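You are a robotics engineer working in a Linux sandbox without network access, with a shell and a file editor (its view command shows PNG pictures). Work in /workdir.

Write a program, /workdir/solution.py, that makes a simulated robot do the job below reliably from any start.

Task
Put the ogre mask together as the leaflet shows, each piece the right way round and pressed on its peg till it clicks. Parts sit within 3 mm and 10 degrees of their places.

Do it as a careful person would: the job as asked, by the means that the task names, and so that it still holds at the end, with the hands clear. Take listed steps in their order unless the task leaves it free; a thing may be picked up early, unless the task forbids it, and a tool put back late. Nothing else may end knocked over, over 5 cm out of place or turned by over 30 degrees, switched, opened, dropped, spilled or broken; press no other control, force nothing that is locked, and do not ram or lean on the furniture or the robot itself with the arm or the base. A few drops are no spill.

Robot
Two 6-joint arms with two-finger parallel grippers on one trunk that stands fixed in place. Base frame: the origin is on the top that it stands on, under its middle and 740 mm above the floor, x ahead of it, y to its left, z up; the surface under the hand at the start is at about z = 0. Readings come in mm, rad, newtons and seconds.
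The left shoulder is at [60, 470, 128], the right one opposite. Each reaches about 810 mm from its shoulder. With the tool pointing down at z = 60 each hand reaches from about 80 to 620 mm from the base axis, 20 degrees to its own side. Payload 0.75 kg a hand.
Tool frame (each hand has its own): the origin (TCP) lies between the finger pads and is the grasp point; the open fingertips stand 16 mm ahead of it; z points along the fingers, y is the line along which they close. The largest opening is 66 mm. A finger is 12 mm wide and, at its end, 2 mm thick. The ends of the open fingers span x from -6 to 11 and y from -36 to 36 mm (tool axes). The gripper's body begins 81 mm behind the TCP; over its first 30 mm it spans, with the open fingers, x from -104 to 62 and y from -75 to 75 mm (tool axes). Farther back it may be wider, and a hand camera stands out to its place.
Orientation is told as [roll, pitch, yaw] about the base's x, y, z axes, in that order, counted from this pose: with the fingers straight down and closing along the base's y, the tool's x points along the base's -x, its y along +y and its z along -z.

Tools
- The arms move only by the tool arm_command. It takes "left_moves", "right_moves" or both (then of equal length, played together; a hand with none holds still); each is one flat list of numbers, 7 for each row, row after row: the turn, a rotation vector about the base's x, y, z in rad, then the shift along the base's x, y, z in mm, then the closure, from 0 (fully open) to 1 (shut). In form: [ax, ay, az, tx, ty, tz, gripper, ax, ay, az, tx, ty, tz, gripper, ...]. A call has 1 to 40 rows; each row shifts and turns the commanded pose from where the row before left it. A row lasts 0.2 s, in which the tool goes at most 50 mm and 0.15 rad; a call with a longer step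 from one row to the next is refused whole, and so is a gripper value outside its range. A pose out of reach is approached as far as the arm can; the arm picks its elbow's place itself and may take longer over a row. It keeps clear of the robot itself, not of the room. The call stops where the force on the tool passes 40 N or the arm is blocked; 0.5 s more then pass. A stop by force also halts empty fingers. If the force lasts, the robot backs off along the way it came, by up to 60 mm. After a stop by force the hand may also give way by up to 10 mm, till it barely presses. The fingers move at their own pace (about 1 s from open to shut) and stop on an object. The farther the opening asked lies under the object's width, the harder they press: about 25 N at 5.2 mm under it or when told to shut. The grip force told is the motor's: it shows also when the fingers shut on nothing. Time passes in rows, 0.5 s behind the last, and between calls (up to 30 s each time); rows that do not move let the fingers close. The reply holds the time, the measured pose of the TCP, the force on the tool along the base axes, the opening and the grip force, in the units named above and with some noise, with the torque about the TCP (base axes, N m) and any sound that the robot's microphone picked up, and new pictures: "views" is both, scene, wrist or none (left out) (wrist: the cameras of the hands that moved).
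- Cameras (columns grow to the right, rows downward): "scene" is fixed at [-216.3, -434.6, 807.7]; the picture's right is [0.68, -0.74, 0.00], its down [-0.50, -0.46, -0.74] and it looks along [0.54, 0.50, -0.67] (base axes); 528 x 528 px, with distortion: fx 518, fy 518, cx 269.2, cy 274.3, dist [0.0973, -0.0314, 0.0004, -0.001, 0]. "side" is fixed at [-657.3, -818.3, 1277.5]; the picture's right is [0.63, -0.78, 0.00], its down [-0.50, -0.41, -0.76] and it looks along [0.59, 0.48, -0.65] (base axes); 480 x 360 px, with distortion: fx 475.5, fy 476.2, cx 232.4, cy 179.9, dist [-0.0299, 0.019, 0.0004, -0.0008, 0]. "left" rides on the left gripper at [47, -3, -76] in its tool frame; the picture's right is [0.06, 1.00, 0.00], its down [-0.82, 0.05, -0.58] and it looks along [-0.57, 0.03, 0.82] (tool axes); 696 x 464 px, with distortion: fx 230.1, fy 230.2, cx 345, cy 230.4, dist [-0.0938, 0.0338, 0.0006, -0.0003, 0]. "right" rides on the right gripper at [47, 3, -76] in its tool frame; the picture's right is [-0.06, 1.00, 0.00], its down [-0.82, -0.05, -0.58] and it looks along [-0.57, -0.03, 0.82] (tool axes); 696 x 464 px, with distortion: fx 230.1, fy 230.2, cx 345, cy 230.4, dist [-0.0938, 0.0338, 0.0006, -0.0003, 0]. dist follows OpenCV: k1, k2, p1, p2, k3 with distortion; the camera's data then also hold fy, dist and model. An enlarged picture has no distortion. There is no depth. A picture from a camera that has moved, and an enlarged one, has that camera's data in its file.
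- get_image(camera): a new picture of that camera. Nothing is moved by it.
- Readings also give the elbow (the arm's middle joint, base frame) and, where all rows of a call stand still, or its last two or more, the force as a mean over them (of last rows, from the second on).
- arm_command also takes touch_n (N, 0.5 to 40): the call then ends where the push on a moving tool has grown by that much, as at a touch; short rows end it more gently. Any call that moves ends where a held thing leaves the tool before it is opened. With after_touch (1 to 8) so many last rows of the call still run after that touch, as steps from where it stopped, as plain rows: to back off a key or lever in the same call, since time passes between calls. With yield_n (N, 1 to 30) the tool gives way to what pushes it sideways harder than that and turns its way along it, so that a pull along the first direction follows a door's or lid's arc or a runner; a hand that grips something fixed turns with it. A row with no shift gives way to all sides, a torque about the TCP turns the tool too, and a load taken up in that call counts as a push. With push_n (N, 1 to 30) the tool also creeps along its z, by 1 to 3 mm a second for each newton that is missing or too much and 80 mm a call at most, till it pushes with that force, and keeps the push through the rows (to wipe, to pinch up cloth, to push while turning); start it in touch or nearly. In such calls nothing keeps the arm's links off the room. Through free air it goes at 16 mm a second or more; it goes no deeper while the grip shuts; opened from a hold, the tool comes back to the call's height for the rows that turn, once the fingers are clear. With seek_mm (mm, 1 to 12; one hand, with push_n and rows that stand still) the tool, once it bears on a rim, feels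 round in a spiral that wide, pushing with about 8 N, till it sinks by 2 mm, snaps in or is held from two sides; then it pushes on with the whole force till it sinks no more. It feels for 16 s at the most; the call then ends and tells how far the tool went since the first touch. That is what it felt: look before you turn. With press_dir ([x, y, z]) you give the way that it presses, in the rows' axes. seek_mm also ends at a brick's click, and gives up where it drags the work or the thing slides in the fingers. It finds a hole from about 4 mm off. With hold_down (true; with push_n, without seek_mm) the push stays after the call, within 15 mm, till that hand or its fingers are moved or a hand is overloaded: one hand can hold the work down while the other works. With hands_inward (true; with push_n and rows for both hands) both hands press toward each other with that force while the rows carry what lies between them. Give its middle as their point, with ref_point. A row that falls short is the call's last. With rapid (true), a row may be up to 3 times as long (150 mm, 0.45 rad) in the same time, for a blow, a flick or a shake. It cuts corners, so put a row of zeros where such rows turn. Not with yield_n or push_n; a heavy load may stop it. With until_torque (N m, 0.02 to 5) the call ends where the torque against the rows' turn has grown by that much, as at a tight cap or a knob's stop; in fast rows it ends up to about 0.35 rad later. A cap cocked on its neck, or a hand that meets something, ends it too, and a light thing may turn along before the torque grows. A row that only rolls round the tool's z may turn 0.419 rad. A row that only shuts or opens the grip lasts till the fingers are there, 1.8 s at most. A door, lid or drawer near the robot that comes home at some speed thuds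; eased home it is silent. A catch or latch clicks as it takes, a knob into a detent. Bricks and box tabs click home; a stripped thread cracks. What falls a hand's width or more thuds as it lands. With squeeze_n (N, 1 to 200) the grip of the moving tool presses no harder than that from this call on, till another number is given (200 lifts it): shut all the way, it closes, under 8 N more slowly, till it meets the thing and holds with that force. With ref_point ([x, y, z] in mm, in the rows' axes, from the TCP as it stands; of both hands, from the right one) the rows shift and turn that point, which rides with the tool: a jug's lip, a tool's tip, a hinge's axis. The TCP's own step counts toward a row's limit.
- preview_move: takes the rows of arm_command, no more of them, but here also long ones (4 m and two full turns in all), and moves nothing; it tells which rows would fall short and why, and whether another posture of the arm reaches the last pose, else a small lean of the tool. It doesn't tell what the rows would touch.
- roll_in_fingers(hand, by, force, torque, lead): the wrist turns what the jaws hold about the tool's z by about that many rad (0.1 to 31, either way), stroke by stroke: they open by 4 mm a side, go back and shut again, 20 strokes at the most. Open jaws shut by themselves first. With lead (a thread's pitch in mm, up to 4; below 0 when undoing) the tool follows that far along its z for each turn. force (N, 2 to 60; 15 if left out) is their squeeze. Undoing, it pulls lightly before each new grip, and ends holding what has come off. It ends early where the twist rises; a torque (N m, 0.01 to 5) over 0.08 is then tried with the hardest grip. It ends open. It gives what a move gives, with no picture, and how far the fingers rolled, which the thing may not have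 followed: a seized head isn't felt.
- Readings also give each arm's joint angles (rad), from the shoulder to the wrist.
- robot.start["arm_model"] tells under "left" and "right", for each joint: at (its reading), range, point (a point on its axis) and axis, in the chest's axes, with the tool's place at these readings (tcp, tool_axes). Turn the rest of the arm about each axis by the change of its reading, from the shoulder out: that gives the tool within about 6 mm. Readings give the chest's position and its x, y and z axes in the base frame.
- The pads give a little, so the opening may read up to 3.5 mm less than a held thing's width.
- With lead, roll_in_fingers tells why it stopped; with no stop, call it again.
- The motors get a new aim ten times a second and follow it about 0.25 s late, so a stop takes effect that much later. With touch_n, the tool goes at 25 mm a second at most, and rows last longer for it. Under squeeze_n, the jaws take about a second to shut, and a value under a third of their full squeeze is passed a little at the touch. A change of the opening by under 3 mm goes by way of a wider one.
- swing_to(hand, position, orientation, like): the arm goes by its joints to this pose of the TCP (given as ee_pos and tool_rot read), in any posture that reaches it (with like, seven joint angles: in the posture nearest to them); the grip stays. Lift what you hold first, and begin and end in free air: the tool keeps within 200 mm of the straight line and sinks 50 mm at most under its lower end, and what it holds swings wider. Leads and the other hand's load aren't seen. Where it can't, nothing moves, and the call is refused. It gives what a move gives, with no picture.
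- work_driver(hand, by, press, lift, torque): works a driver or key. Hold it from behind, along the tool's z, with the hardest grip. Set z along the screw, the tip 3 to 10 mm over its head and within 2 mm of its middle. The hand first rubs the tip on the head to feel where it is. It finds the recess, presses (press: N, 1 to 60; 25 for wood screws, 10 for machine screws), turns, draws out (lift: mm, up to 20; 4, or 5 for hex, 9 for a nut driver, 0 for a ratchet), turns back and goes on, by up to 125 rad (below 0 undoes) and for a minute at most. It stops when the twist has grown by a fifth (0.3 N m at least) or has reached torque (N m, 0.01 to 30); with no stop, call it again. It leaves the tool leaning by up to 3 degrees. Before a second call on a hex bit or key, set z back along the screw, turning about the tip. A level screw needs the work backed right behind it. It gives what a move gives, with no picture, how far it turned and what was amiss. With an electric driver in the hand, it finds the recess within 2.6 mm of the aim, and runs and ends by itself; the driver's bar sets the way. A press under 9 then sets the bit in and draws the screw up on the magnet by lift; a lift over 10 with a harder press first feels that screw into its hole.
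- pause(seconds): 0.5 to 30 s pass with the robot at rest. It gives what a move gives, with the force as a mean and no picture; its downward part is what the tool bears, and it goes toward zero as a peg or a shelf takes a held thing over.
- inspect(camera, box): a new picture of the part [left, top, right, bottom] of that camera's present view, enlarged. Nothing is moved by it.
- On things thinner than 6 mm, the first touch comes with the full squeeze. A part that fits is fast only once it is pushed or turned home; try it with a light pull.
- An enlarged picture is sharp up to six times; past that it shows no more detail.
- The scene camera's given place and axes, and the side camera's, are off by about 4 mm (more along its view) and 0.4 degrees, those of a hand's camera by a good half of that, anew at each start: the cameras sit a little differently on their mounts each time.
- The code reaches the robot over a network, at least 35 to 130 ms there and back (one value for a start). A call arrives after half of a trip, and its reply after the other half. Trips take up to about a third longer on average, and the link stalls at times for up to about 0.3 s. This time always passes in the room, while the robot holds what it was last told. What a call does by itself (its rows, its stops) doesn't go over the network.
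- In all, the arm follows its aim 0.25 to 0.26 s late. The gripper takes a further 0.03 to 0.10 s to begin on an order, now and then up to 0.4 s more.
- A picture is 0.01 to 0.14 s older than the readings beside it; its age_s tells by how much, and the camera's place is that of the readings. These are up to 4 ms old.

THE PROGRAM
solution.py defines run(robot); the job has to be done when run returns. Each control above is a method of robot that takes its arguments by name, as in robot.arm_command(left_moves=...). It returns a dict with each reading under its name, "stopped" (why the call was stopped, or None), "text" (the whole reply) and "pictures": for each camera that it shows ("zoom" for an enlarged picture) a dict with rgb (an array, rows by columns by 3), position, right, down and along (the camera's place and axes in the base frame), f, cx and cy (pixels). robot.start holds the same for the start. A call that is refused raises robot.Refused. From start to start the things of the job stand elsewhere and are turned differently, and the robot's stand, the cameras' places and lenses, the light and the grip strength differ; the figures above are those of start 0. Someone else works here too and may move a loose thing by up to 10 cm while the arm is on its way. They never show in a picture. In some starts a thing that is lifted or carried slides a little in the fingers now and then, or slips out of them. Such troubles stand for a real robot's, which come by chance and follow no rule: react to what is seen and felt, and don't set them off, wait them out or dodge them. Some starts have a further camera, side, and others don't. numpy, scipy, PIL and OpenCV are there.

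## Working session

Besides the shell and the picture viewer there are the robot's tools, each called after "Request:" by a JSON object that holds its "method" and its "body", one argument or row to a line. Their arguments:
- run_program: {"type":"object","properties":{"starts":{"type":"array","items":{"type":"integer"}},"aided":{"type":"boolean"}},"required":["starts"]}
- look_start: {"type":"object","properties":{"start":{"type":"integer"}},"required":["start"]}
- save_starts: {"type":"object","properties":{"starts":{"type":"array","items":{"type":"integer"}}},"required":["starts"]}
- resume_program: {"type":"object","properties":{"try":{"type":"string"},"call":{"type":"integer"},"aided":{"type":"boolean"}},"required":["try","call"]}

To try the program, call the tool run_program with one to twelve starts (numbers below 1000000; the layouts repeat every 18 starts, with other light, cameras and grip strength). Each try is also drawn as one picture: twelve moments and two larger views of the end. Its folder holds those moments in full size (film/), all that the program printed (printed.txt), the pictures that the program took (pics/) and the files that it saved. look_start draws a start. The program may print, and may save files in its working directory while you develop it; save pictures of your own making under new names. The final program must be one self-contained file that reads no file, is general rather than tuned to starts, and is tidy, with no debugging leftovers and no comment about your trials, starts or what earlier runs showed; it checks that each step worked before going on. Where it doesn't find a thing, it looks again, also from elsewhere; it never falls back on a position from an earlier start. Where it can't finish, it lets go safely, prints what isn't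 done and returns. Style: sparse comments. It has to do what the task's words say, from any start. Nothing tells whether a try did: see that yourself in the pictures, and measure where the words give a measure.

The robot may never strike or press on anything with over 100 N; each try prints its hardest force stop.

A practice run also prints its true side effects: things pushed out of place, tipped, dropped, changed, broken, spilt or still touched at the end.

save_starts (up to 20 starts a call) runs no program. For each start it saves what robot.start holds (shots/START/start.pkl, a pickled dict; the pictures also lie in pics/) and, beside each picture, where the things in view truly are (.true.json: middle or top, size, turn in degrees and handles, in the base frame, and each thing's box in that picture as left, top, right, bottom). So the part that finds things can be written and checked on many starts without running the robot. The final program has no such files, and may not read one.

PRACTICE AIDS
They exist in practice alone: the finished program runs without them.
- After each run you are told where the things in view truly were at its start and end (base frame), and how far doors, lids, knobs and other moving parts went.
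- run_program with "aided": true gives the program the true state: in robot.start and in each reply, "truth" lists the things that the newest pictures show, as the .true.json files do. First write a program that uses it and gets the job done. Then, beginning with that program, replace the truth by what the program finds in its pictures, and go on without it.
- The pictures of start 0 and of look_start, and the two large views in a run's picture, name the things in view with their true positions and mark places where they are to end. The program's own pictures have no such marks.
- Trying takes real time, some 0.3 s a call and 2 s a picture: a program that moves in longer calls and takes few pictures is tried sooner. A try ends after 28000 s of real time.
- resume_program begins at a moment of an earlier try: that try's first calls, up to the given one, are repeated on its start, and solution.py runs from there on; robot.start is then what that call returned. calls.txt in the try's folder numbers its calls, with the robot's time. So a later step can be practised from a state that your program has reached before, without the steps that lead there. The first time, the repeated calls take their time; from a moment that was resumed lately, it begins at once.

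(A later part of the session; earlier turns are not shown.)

View /workdir/v/s1.png

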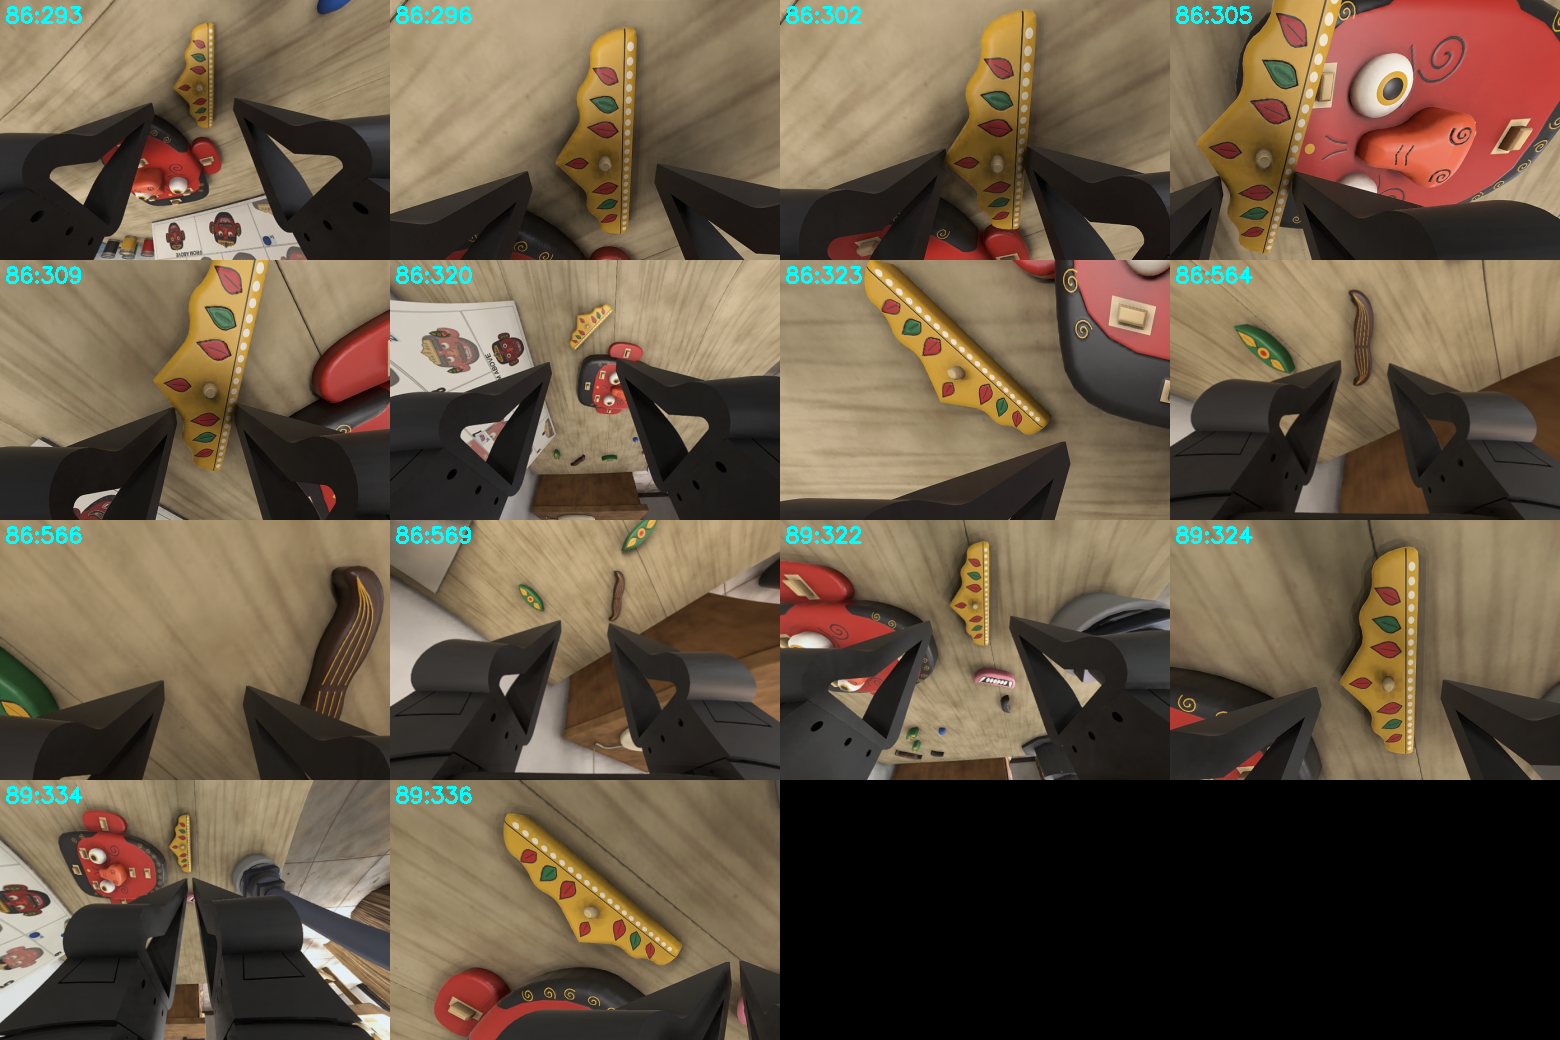

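Request:
{"method": "run_program", "body": {
  "starts": [92,93,94,95,96,97]
}}

```text
start 92: the program ran to its end; ended at 881 s after 711 calls; force stops 0; side effects: none; picture: runs/035_start92/film.png
truly, at the start (base frame, mm): ogre mask middle [272.0, -91.0, 19.0], turned -91.0 degrees; carved nose middle [254.0, 169.0, 15.0], turned 137.0 degrees; round eye middle [497.0, 210.0, 10.0], turned 62.0 degrees; round eye middle [109.0, 160.0, 10.0], turned -30.0 degrees; gilt diadem middle [454.0, 112.0, 12.0], turned -93.0 degrees; eyebrow middle [101.0, 30.0, 8.0], turned 4.0 degrees; eyebrow middle [295.0, 267.0, 8.0], turned 100.0 degrees; fanged mouth middle [100.0, 291.0, 8.0], turned 8.0 degrees; moustache middle [384.0, 211.0, 8.0], turned -106.0 degrees; ear ornament middle [587.0, 302.0, 10.0], turned -158.0 degrees; ear ornament middle [221.0, 353.0, 10.0], turned 144.0 degrees; brow jewel middle [428.0, 313.0, 8.0], turned -178.0 degrees; leaflet middle [596.0, -143.0, 133.0], turned -99.0 degrees
truly, at the end (base frame, mm): ogre mask middle [271.0, -92.0, 19.0], turned -91.0 degrees; carved nose middle [272.0, -92.0, 45.0], turned -91.0 degrees; round eye middle [296.0, -58.0, 40.0], turned 62.0 degrees; round eye middle [295.0, -126.0, 40.0], turned -32.0 degrees; gilt diadem middle [367.0, -93.0, 42.0], turned -91.0 degrees; eyebrow middle [326.0, -128.0, 38.0], turned -91.0 degrees; eyebrow middle [327.0, -56.0, 38.0], turned -91.0 degrees; fanged mouth middle [198.0, -90.0, 38.0], turned -91.0 degrees; moustache middle [232.0, -91.0, 38.0], turned -91.0 degrees; ear ornament middle [276.0, -182.0, 24.0], turned 89.0 degrees; ear ornament middle [279.0, -2.0, 24.0], turned 89.0 degrees; brow jewel middle [360.0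, -93.0, 53.0], turned -176.0 degrees; enamel tin middle [553.0, -534.0, 26.0], turned -99.0 degrees; leaflet middle [596.0, -143.0, 133.0], turned -99.0 degrees; enamel tin middle [621.0, -489.0, 26.0], turned -99.0 degrees; enamel tin middle [535.0, -642.0, 26.0], turned -99.0 degrees
The mask is put together.

start 93: the program ran to its end; ended at 894 s after 706 calls; force stops 0; side effects: none; picture: runs/035_start93/film.png
truly, at the start (base frame, mm): ogre mask middle [235.0, -130.0, 19.0], turned -95.0 degrees; carved nose middle [287.0, 99.0, 15.0], turned -78.0 degrees; round eye middle [292.0, 313.0, 10.0], turned -12.0 degrees; round eye middle [137.0, 99.0, 10.0], turned -122.0 degrees; gilt diadem middle [429.0, 80.0, 12.0], turned -85.0 degrees; eyebrow middle [179.0, 293.0, 8.0], turned 166.0 degrees; eyebrow middle [183.0, 152.0, 8.0], turned -82.0 degrees; fanged mouth middle [281.0, 191.0, 8.0], turned 43.0 degrees; moustache middle [408.0, 271.0, 8.0], turned 127.0 degrees; ear ornament middle [472.0, 351.0, 10.0], turned 50.0 degrees; ear ornament middle [537.0, 177.0, 10.0], turned 2.0 degrees; brow jewel middle [272.0, 267.0, 8.0], turned 43.0 degrees; leaflet middle [583.0, -159.0, 133.0], turned -99.0 degrees
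truly, at the end (base frame, mm): ogre mask middle [232.0, -133.0, 19.0], turned -95.0 degrees; carved nose middle [233.0, -133.0, 45.0], turned -95.0 degrees; round eye middle [259.0, -102.0, 40.0], turned -18.0 degrees; round eye middle [253.0, -169.0, 40.0], turned -157.0 degrees; gilt diadem middle [327.0, -142.0, 42.0], turned -95.0 degrees; eyebrow middle [290.0, -103.0, 38.0], turned -96.0 degrees; eyebrow middle [284.0, -174.0, 38.0], turned -93.0 degrees; fanged mouth middle [159.0, -126.0, 38.0], turned -95.0 degrees; moustache middle [193.0, -130.0, 38.0], turned -96.0 degrees; ear ornament middle [247.0, -44.0, 24.0], turned -96.0 degrees; ear ornament middle [230.0, -223.0, 24.0], turned -95.0 degrees; brow jewel middle [321.0, -142.0, 53.0], turned 37.0 degrees; leaflet middle [583.0, -159.0, 133.0], turned -99.0 degrees; enamel tin middle [518.0, -569.0, 26.0], turned -99.0 degrees; enamel tin middle [500.0, -678.0, 26.0], turned -99.0 degrees; desk fan speed dial middle [539.0, 679.0, 202.0], turned to 0.0 degrees (shut 0.0, open 120.0)
truly, parts that move: desk fan speed dial turns from 0 (shut) to 120 (open) degrees: 0 at the start, 0 to 0 on the way, 0 at the end
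The mask is put together.

start 94: the program ran to its end; ended at 982 s after 761 calls; force stops 0; side effects: none; picture: runs/035_start94/film.png
truly, at the start (base frame, mm): ogre mask middle [308.0, -72.0, 19.0], turned -107.0 degrees; carved nose middle [330.0, 110.0, 15.0], turned -110.0 degrees; round eye middle [234.0, 150.0, 10.0], turned -152.0 degrees; round eye middle [487.0, 318.0, 10.0], turned 86.0 degrees; gilt diadem middle [640.0, 320.0, 12.0], turned -36.0 degrees; eyebrow middle [216.0, 300.0, 8.0], turned 140.0 degrees; eyebrow middle [114.0, 151.0, 8.0], turned -80.0 degrees; fanged mouth middle [97.0, 300.0, 8.0], turned 140.0 degrees; moustache middle [357.0, 207.0, 8.0], turned 133.0 degrees; ear ornament middle [464.0, 133.0, 10.0], turned -26.0 degrees; ear ornament middle [518.0, 197.0, 10.0], turned 72.0 degrees; brow jewel middle [262.0, 193.0, 8.0], turned -134.0 degrees; leaflet middle [597.0, -132.0, 133.0], turned -101.0 degrees
truly, at the end (base frame, mm): ogre mask middle [307.0, -76.0, 19.0], turned -107.0 degrees; carved nose middle [307.0, -76.0, 45.0], turned -106.0 degrees; round eye middle [320.0, -115.0, 40.0], turned -167.0 degrees; round eye middle [340.0, -50.0, 40.0], turned 69.0 degrees; gilt diadem middle [398.0, -103.0, 42.0], turned -107.0 degrees; eyebrow middle [370.0, -57.0, 38.0], turned -108.0 degrees; eyebrow middle [349.0, -126.0, 38.0], turned -107.0 degrees; fanged mouth middle [236.0, -54.0, 38.0], turned -107.0 degrees; moustache middle [269.0, -64.0, 38.0], turned -107.0 degrees; ear ornament middle [287.0, -164.0, 24.0], turned -107.0 degrees; ear ornament middle [339.0, 9.0, 24.0], turned -105.0 degrees; brow jewel middle [392.0, -101.0, 53.0], turned -152.0 degrees; enamel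 tin middle [553.0, -534.0, 26.0], turned -99.0 degrees; leaflet middle [597.0, -132.0, 133.0], turned -101.0 degrees; enamel tin middle [535.0, -642.0, 26.0], turned -99.0 degrees; enamel tin middle [603.0, -598.0, 26.0], turned -99.0 degrees
truly, parts that move: desk fan speed dial turns from 0 (shut) to 120 (open) degrees: 0 at the start, 0 to 0 on the way, 0 at the end
The mask is put together.

start 95: the program ran to its end; ended at 925 s after 711 calls; force stops 0; side effects: none; picture: runs/035_start95/film.png
truly, at the start (base frame, mm): ogre mask middle [275.0, -103.0, 19.0], turned -110.0 degrees; carved nose middle [220.0, 71.0, 15.0], turned -115.0 degrees; round eye middle [73.0, 70.0, 10.0], turned -167.0 degrees; round eye middle [138.0, 81.0, 10.0], turned -141.0 degrees; gilt diadem middle [429.0, 68.0, 12.0], turned -100.0 degrees; eyebrow middle [196.0, 322.0, 8.0], turned 112.0 degrees; eyebrow middle [529.0, 142.0, 8.0], turned 110.0 degrees; fanged mouth middle [73.0, 157.0, 8.0], turned -117.0 degrees; moustache middle [369.0, 214.0, 8.0], turned 20.0 degrees; ear ornament middle [108.0, 288.0, 10.0], turned 90.0 degrees; ear ornament middle [365.0, 336.0, 10.0], turned -146.0 degrees; brow jewel middle [599.0, 222.0, 8.0], turned 68.0 degrees; leaflet middle [583.0, -159.0, 133.0], turned -99.0 degrees
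truly, at the end (base frame, mm): ogre mask middle [272.0, -104.0, 19.0], turned -111.0 degrees; carved nose middle [273.0, -105.0, 45.0], turned -110.0 degrees; round eye middle [307.0, -81.0, 40.0], turned 52.0 degrees; round eye middle [283.0, -145.0, 40.0], turned 169.0 degrees; gilt diadem middle [362.0, -138.0, 42.0], turned -111.0 degrees; eyebrow middle [336.0, -90.0, 38.0], turned -111.0 degrees; eyebrow middle [311.0, -157.0, 38.0], turned -111.0 degrees; fanged mouth middle [203.0, -79.0, 38.0], turned -111.0 degrees; moustache middle [235.0, -91.0, 38.0], turned -111.0 degrees; ear ornament middle [246.0, -191.0, 24.0], turned 70.0 degrees; ear ornament middle [310.0, -22.0, 24.0], turned 69.0 degrees; brow jewel middle [356.0, -136.0, 53.0], turned 18.0 degrees; enamel tin middle [518.0, -569.0, 26.0], turned -99.0 degrees; leaflet middle [583.0, -159.0, 133.0], turned -99.0 degrees; enamel tin middle [586.0, -525.0, 26.0], turned -99.0 degrees; desk fan speed dial middle [539.0, 679.0, 202.0], turned to 0.0 degrees (shut 0.0, open 120.0)
truly, parts that move: desk fan speed dial turns from 0 (shut) to 120 (open) degrees: 0 at the start, 0 to 0 on the way, 0 at the end
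The mask is put together.

start 96: the program ran to its end; ended at 908 s after 721 calls; force stops 0; side effects: none; picture: runs/035_start96/film.png
truly, at the start (base frame, mm): ogre mask middle [270.0, -124.0, 19.0], turned -111.0 degrees; carved nose middle [580.0, 238.0, 15.0], turned -82.0 degrees; round eye middle [204.0, 250.0, 10.0], turned 173.0 degrees; round eye middle [120.0, 313.0, 10.0], turned 64.0 degrees; gilt diadem middle [458.0, 106.0, 12.0], turned 75.0 degrees; eyebrow middle [144.0, 34.0, 8.0], turned -161.0 degrees; eyebrow middle [510.0, 200.0, 8.0], turned 108.0 degrees; fanged mouth middle [231.0, 174.0, 8.0], turned -163.0 degrees; moustache middle [355.0, 157.0, 8.0], turned -106.0 degrees; ear ornament middle [95.0, 134.0, 10.0], turned -81.0 degrees; ear ornament middle [407.0, 289.0, 10.0], turned 18.0 degrees; brow jewel middle [329.0, 241.0, 8.0], turned -136.0 degrees; leaflet middle [583.0, -159.0, 133.0], turned -99.0 degrees
truly, at the end (base frame, mm): ogre mask middle [269.0, -127.0, 19.0], turned -112.0 degrees; carved nose middle [269.0, -127.0, 45.0], turned -112.0 degrees; round eye middle [279.0, -167.0, 40.0], turned 145.0 degrees; round eye middle [304.0, -104.0, 40.0], turned 49.0 degrees; gilt diadem middle [358.0, -162.0, 42.0], turned -112.0 degrees; eyebrow middle [307.0, -181.0, 38.0], turned -112.0 degrees; eyebrow middle [333.0, -114.0, 38.0], turned -112.0 degrees; fanged mouth middle [200.0, -100.0, 38.0], turned -112.0 degrees; moustache middle [232.0, -112.0, 38.0], turned -112.0 degrees; ear ornament middle [241.0, -213.0, 24.0], turned -112.0 degrees; ear ornament middle [308.0, -45.0, 24.0], turned -111.0 degrees; brow jewel middle [352.0, -160.0, 53.0], turned -156.0 degrees;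 leaflet middle [583.0, -159.0, 133.0], turned -99.0 degrees; enamel tin middle [518.0, -569.0, 26.0], turned -99.0 degrees; desk fan speed dial middle [539.0, 679.0, 202.0], turned to 0.0 degrees (shut 0.0, open 120.0); enamel tin middle [500.0, -678.0, 26.0], turned -99.0 degrees
truly, parts that move: desk fan speed dial turns from 0 (shut) to 120 (open) degrees: 0 at the start, 0 to 0 on the way, 0 at the end
The mask is put together.

start 97: the program ran to its end; ended at 870 s after 691 calls; force stops 0; side effects: none; picture: runs/035_start97/film.png
truly, at the start (base frame, mm): ogre mask middle [247.0, -144.0, 19.0], turned -106.0 degrees; carved nose middle [362.0, 16.0, 15.0], turned -96.0 degrees; round eye middle [135.0, 31.0, 10.0], turned 117.0 degrees; round eye middle [259.0, 239.0, 10.0], turned 94.0 degrees; gilt diadem middle [437.0, 106.0, 12.0], turned -133.0 degrees; eyebrow middle [169.0, 181.0, 8.0], turned -7.0 degrees; eyebrow middle [340.0, 323.0, 8.0], turned -145.0 degrees; fanged mouth middle [171.0, 292.0, 8.0], turned -9.0 degrees; moustache middle [292.0, 142.0, 8.0], turned 20.0 degrees; ear ornament middle [381.0, 219.0, 10.0], turned -107.0 degrees; ear ornament middle [526.0, 212.0, 10.0], turned -100.0 degrees; brow jewel middle [121.0, 98.0, 8.0], turned -85.0 degrees; desk fan speed dial middle [539.0, 679.0, 202.0], turned to 0.0 degrees (shut 0.0, open 120.0); desk fan middle [608.0, 667.0, 355.0], turned -99.0 degrees; desk fan vanes middle [567.0, 674.0, 420.0], turned to 0.0 degrees (shut 0.0, open 180.0); leaflet middle [583.0, -159.0, 133.0], turned -99.0 degrees
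truly, at the end (base frame, mm): ogre mask middle [245.0, -147.0, 19.0], turned -106.0 degrees; carved nose middle [246.0, -147.0, 45.0], turned -106.0 degrees; round eye middle [259.0, -186.0, 40.0], turned 70.0 degrees; round eye middle [278.0, -121.0, 40.0], turned 79.0 degrees; gilt diadem middle [337.0, -173.0, 42.0], turned -107.0 degrees; eyebrow middle [288.0, -197.0, 38.0], turned -106.0 degrees; eyebrow middle [308.0, -128.0, 38.0], turned -107.0 degrees; fanged mouth middle [175.0, -126.0, 38.0], turned -106.0 degrees; moustache middle [207.0, -136.0, 38.0], turned -106.0 degrees; ear ornament middle [276.0, -62.0, 24.0], turned -105.0 degrees; ear ornament middle [226.0, -235.0, 24.0], turned -105.0 degrees; brow jewel middle [331.0, -172.0, 53.0], turned -99.0 degrees; enamel tin middle [518.0, -569.0, 26.0], turned -99.0 degrees; leaflet middle [583.0, -159.0, 133.0], turned -99.0 degrees; enamel tin middle [586.0, -525.0, 26.0], turned -99.0 degrees; enamel tin middle [500.0, -678.0, 26.0], turned -99.0 degrees
truly, parts that move: desk fan speed dial turns from 0 (shut) to 120 (open) degrees: 0 at the start, 0 to 0 on the way, 0 at the end; desk fan vanes turns from 0 (shut) to 180 (open) degrees: 0 at the start, 0 to 0 on the way, 0 at the end
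The mask is put together.
```

```bash
cd /workdir && cmp solution.py v/solution_033.py && echo same; cat chk.py; echo ------; cat chk4.py; echo ------; cat w3.py; echo ------; cat w4.py; ls; ls -d */035_* 2>/dev/null
```

```text
same
import numpy as np
# expected middles in the frame of the mask's middle (x across, y to forehead, z above table)
EXP = {'nose':[(0,0.8,45)],'eye':[(34.1,24.5,40),(-34.1,24.5,40)],'diadem':[(0,95.5,42)],'brow':[(36,55.5,38),(-36,55.5,38)],
       'mouth':[(0,-73.6,38)],'moustache':[(0,-39.5,38)],'ear':[(89.8,6.5,24),(-89.8,6.5,24)],'jewel':[(0,89.4,53)]}
ORDER=['nose','eye','eye','diadem','brow','brow','mouth','moustache','ear','ear','jewel']
def chk(n,mask,parts):
    a=np.radians(mask[3]); R=np.array([[np.cos(a),np.sin(a)],[-np.sin(a),np.cos(a)]]); d=[];t=[]
    for name,p in zip(ORDER,parts):
        q=np.r_[R@(np.array(p[:2])-mask[:2]),p[2]]
        d.append(min(np.linalg.norm(q-e) for e in EXP[name]))
        per={'eye':0,'jewel':0,'ear':180}.get(name,360)
        t.append(abs((p[3]-mask[3]+per/2)%per-per/2) if per else 0)
    print(n,'worst mm %.1f'%max(d),ORDER[int(np.argmax(d))],'worst deg',max(t))
if __name__=='__main__':
    chk(64,(285,-78,19,-98),[(286,-78,45,-98),(304,-115,40,0),(314,-48,40,0),(380,-91,42,-98),(335,-121,38,-98),(345,-50,38,-99),(212,-68,38,-98),(246,-72,38,-98),(279,-168,24,83),(304,10,24,83),(374,-90,53,0)])
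    chk(65,(253,-145,19,-84),[(254,-145,45,-84),(281,-176,40,0),(274,-108,40,0),(348,-135,42,-84),(304,-103,38,-85),(312,-175,38,-85),(180,-152,38,-84),(214,-149,38,-85),(268,-234,24,-85),(250,-54,24,-83),(342,-136,53,0)])
    chk(66,(273,-129,19,-87),[(274,-129,45,-88),(299,-161,40,0),(296,-94,40,0),(369,-124,42,-88),(327,-90,38,-85),(330,-162,38,-88),(200,-132,38,-87),(233,-130,38,-89),(283,-218,24,92),(275,-38,24,-87),(362,-125,53,0)])
    chk(67,(241,-145,19,-104),[(242,-146,45,-104),(273,-118,40,0),(256,-184,40,0),(333,-169,42,-105),(285,-194,38,-104),(303,-124,38,-106),(169,-127,38,-104),(202,-136,38,-104),(225,-234,24,-105),(269,-60,24,-104),(327,-168,53,0)])
    chk(68,(275,-108,19,-110),[(276,-108,45,-110),(309,-84,40,0),(286,-148,40,0),(365,-140,42,-110),(315,-160,38,-109),(339,-93,38,-109),(206,-83,38,-110),(238,-94,38,-113),(311,-25,24,71),(250,-195,24,-109),(359,-138,53,0)])
    chk(69,(281,-90,19,-119),[(282,-90,45,-119),(286,-131,40,0),(319,-72,40,0),(365,-136,42,-119),(347,-85,38,-119),(312,-148,38,-119),(217,-54,38,-119),(246,-71,38,-119),(330,-14,24,-118),(243,-172,24,-119),(359,-133,53,0)])
------
from chk import chk
chk(86,(275,-108,19,-110),[(276,-108,45,-111),(310,-84,40,0),(286,-148,40,0),(365,-141,42,-111),(314,-161,38,-111),(340,-93,38,-111),(206,-82,38,-111),(238,-94,38,-110),(313,-26,24,69),(250,-194,24,-109),(359,-139,53,0)])
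chk(87,(281,-90,19,-119),[(282,-90,45,-119),(286,-131,40,0),(319,-72,40,0),(365,-136,42,-119),(347,-85,38,-119),(312,-148,38,-119),(217,-55,38,-119),(247,-71,38,-119),(330,-14,24,-118),(244,-172,24,-117),(360,-133,53,0)])
chk(88,(267,-120,19,-90),[(267,-120,45,-90),(291,-154,40,0),(291,-86,40,0),(362,-120,42,-90),(322,-156,38,-90),(322,-84,38,-91),(193,-120,38,-90),(227,-120,38,-90),(273,-210,24,-90),(273,-30,24,-89),(356,-120,53,0)])
chk(89,(304,-95,19,-108),[(305,-95,45,-108),(338,-70,40,0),(317,-134,40,0),(395,-125,42,-109),(368,-78,38,-109),(346,-146,38,-108),(234,-72,38,-108),(267,-82,38,-108),(338,-11,24,72),(282,-182,24,72),(389,-122,53,0)])
chk(90,(306,-109,19,-99),[(307,-109,45,-98),(325,-147,40,0),(336,-79,40,0),(401,-124,42,-99),(356,-153,38,-99),(366,-82,38,-99),(234,-98,38,-99),(267,-103,38,-99),(326,-21,24,80),(299,-199,24,-99),(395,-123,53,0)])
chk(91,(279,-111,19,-99),[(280,-111,45,-99),(308,-81,40,0),(298,-148,40,0),(374,-126,42,-99),(328,-155,38,-99),(339,-84,38,-100),(206,-99,38,-99),(240,-105,38,-99),(299,-23,24,-99),(271,-201,24,-99),(367,-125,53,0)])
------
import glob, json, os, numpy as np, cv2
for d in sorted(glob.glob('runs/034_*')):
    ps=sorted(glob.glob(d+'/pics/*.png'),key=lambda p:int(os.path.basename(p).split('_')[0]))
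    s=''
    for p in ps:
        n,k=os.path.basename(p)[:-4].split('_'); j=json.load(open(p[:-4]+'.json'))
        if int(n)==0: continue
        z=j['position'][2]
        s+='z' if k=='zoom' else ' %s%s'%(int(n),k[0].upper() if z>215 else k[0])
    print(d[-2:],s)
ims=[cv2.resize(cv2.imread(f'runs/004_start10/{n}.png'),(464,309)) for n in ['g0','g1','g2','g3','g4','g5']]
cv2.imwrite('v/leaf.png',np.vstack([np.hstack(ims[:3]),np.hstack(ims[3:])]))
------
import glob, os, sys, cv2, numpy as np
def sheet(items,out,cols=4):
    tiles=[]
    for run,lo,hi in items:
        for p in sorted(glob.glob(f'runs/03?_start{run}/pics/*.png'),key=lambda p:int(os.path.basename(p).split('_')[0])):
            n=int(os.path.basename(p).split('_')[0])
            if lo<=n<=hi:
                im=cv2.resize(cv2.imread(p),(390,260),interpolation=cv2.INTER_AREA)
                cv2.putText(im,f'{run}:{n}',(5,22),0,0.7,(255,255,0),2); tiles.append(im)
    while len(tiles)%cols: tiles.append(0*tiles[0])
    cv2.imwrite(out,np.vstack([np.hstack(tiles[i:i+cols]) for i in range(0,len(tiles),cols)])); print(out,len(tiles))
sheet([(73,451,478),(73,512,516),(75,324,350)],'v/s1.png')
sheet([(70,512,618),(75,560,612)],'v/s2.png')
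sheet([(66,121,123),(69,147,152),(72,91,94),(73,324,326),(75,155,157),(66,435,466)],'v/s3.png')
build.sh
c_parts_old.txt
cal0.pkl
cal13.pkl
calls.py
chk.py
chk2.py
chk3.py
chk4.py
col.py
common.py
dbg.py
dev.py
dev2.py
e1.py
e10.py
e11.py
e2.py
e3.py
e4.py
e5.py
e6.py
e7.py
e8.py
e9.py
ed.py
fits6.pkl
g1.py
grasps.py
half.npy
k1.py
k10.py
k2.py
k3.py
k4.py
k5.py
k6.py
k7.py
k8.py
k9.py
lst.py
m1.py
m10.py
m11.py
m12.py
m2.py
m3.py
m4.py
m5.py
m6.py
m7.py
m8.py
m9.py
mem.py
mk.sh
mk2.sh
obs.py
p1.py
p2.py
p3.py
p4.py
p5.py
p6.py
p7.py
p8.py
pics
plot.py
poses0.pkl
poses1.pkl
poses2.pkl
poses3.pkl
rec.py
rep.py
rep2.py
replay.py
rt.py
rt.sh
runs
s1.py
s2.py
s3.py
s4.py
s5.py
s6.py
s7.py
s8.py
sd.py
seg.pkl
sfm.py
sh.py
shots
show.py
slides.py
solution.py
src
st.py
st2.py
start0
stats.py
sv.py
t1.py
t2.py
t3.py
t4.py
t5.py
t6.py
t7.py
t8.py
t9.py
tr.py
trace.py
u1.py
u2.py
u3.py
u4.py
u5.py
u6.py
under.pkl
under2.pkl
v
vis.py
w1.py
w2.py
w3.py
w4.py
w5.py
w6.py
w7.py
x1.py
runs/035_start92
runs/035_start93
runs/035_start94
runs/035_start95
runs/035_start96
runs/035_start97
```

```bash
cd /workdir && sed "s/034_/035_/" w3.py > w8.py && python w8.py; ls runs/035_start92; for d in runs/035_start9*; do echo == $d; cat $d/printed.txt; done; find runs/035_start92 -maxdepth 2 -type f | grep -v '/pics/' | head -40
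```

```text
92 zz 7R 10Rzzz 20Lzzz 29Lzzzzzzzzz 41Lz 45Lz 48lzzz 79rzzzzz 125lzzz 155rzzzzz 189lzzz 223rzzzzz 260lzzz 286rzzzzz 324rzzzzz 361lzzz 387rzzzzz 432lzzz 458rzzzzz 491lzzz 517rzzzzzz 550r 565lzzz 589rzzzzzz 622r 637lzzz 659rzzzzzz 693r 706lzzz 731rzzzzzz
93 zz 8R 11Rzzz 21Lzzz 30Lzzzzzzzzzz 44L 46Lz 50lzzz 84rzzzzz 122rzzzzz 162lzzz 190rzzzzz 227lzzz 256rzzzzz 290lzzz 314rzzzzz 351lzzz 375rzzzzz 412lzzz 441rzzzzz 474lzzz 502rzzzzzz 540r 555lzzz 580rzzzzzz 613r 628lzzz 654rzzzzzz 687r 702lzzz 728rzzzzzzz
94 zz 7R 10Rzzz 20Lzzz 33Lzzzzzzzzzzz 47lzzz 78rzzzzz 121lzzz 148rzzzzz 191lzzz 218rzzzzz 258lzzz 293rzzzzz 330lzzz 357rzzzzz 394lzzz 420rzzzzz 466lzzz 493rzzzzz 531lzzz 558rzzzzzz 589r 604lzzz 628rzzzzzz 661r 675lzzz 705rzzzzzz 749r 760lzzz 785rzzzzzzz
95 zz 7R 10Rzzz 23Lzzz 32Lzzzzzzzzzzzz 47L 49Lzzz 57rzzzzz 96rzzzzz 135rzzzzz 178lzzz 209rzzzzz 247lzzz 276rzzzzz 314lzzz 341rzzzzz 377lzzz 400r 403Rzz 409lzzz 436rzzzzz 468lzzz 495rzzzzzz 528r 545lzzz 569rzzzzzz 609r 623lzzz 648rzzzzzz 690r 703lzzz 727rzzzzzzz
96 zz 7R 10Rzzz 21Lzzz 35Lzzzzzzzzzz 48Lzz 53Lzzzz 60lzzz 91rzzzzz 133lzzz 160rzzzzz 193lzzz 219rzzzzz 256lzzz 283rzzzzz 316rzzzzz 354lzzz 383rzzzzz 422lzzz 449rzzzzz 482lzzz 510rzzzzzz 544r 561lzzz 584rzzzzzz 621r 635lzzz 659rzzzzzz 691r 705lzzz 731rzzzzzzz
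97 zz 7R 10Rzzz 20Lzzz 32Lzzzzzzzzzzz 46Lzz 50Lzz 55lzzz 83rzzzzz 121rzzzzz 156lzzz 182rzzzzz 223lzzz 253rzzzzz 286lzzz 312rzzzzz 348lzzz 372rzzzzz 408lzzz 433rzzzzz 470lzzz 495rzzzzzz 526r 541lzzz 568rzzzzzz 600r 613lzzz 637rzzzzzz 671r 685lzzz 710rzzzzzzz
calls.txt
film
film.png
pics
printed.txt
solution.py
== runs/035_start92
The mask is put together.
== runs/035_start93
The mask is put together.
== runs/035_start94
The mask is put together.
== runs/035_start95
The mask is put together.
== runs/035_start96
The mask is put together.
== runs/035_start97
The mask is put together.
runs/035_start92/film/02_73s.png
runs/035_start92/film/06_274s.png
runs/035_start92/film/11_881s.png
runs/035_start92/film/10_765s.png
runs/035_start92/film/07_377s.png
runs/035_start92/film/05_220s.png
runs/035_start92/film/00_0s.png
runs/035_start92/film/04_154s.png
runs/035_start92/film/01_39s.png
runs/035_start92/film/08_523s.png
runs/035_start92/film/09_654s.png
runs/035_start92/film/03_109s.png
runs/035_start92/calls.txt
runs/035_start92/solution.py
runs/035_start92/printed.txt
runs/035_start92/film.png
```

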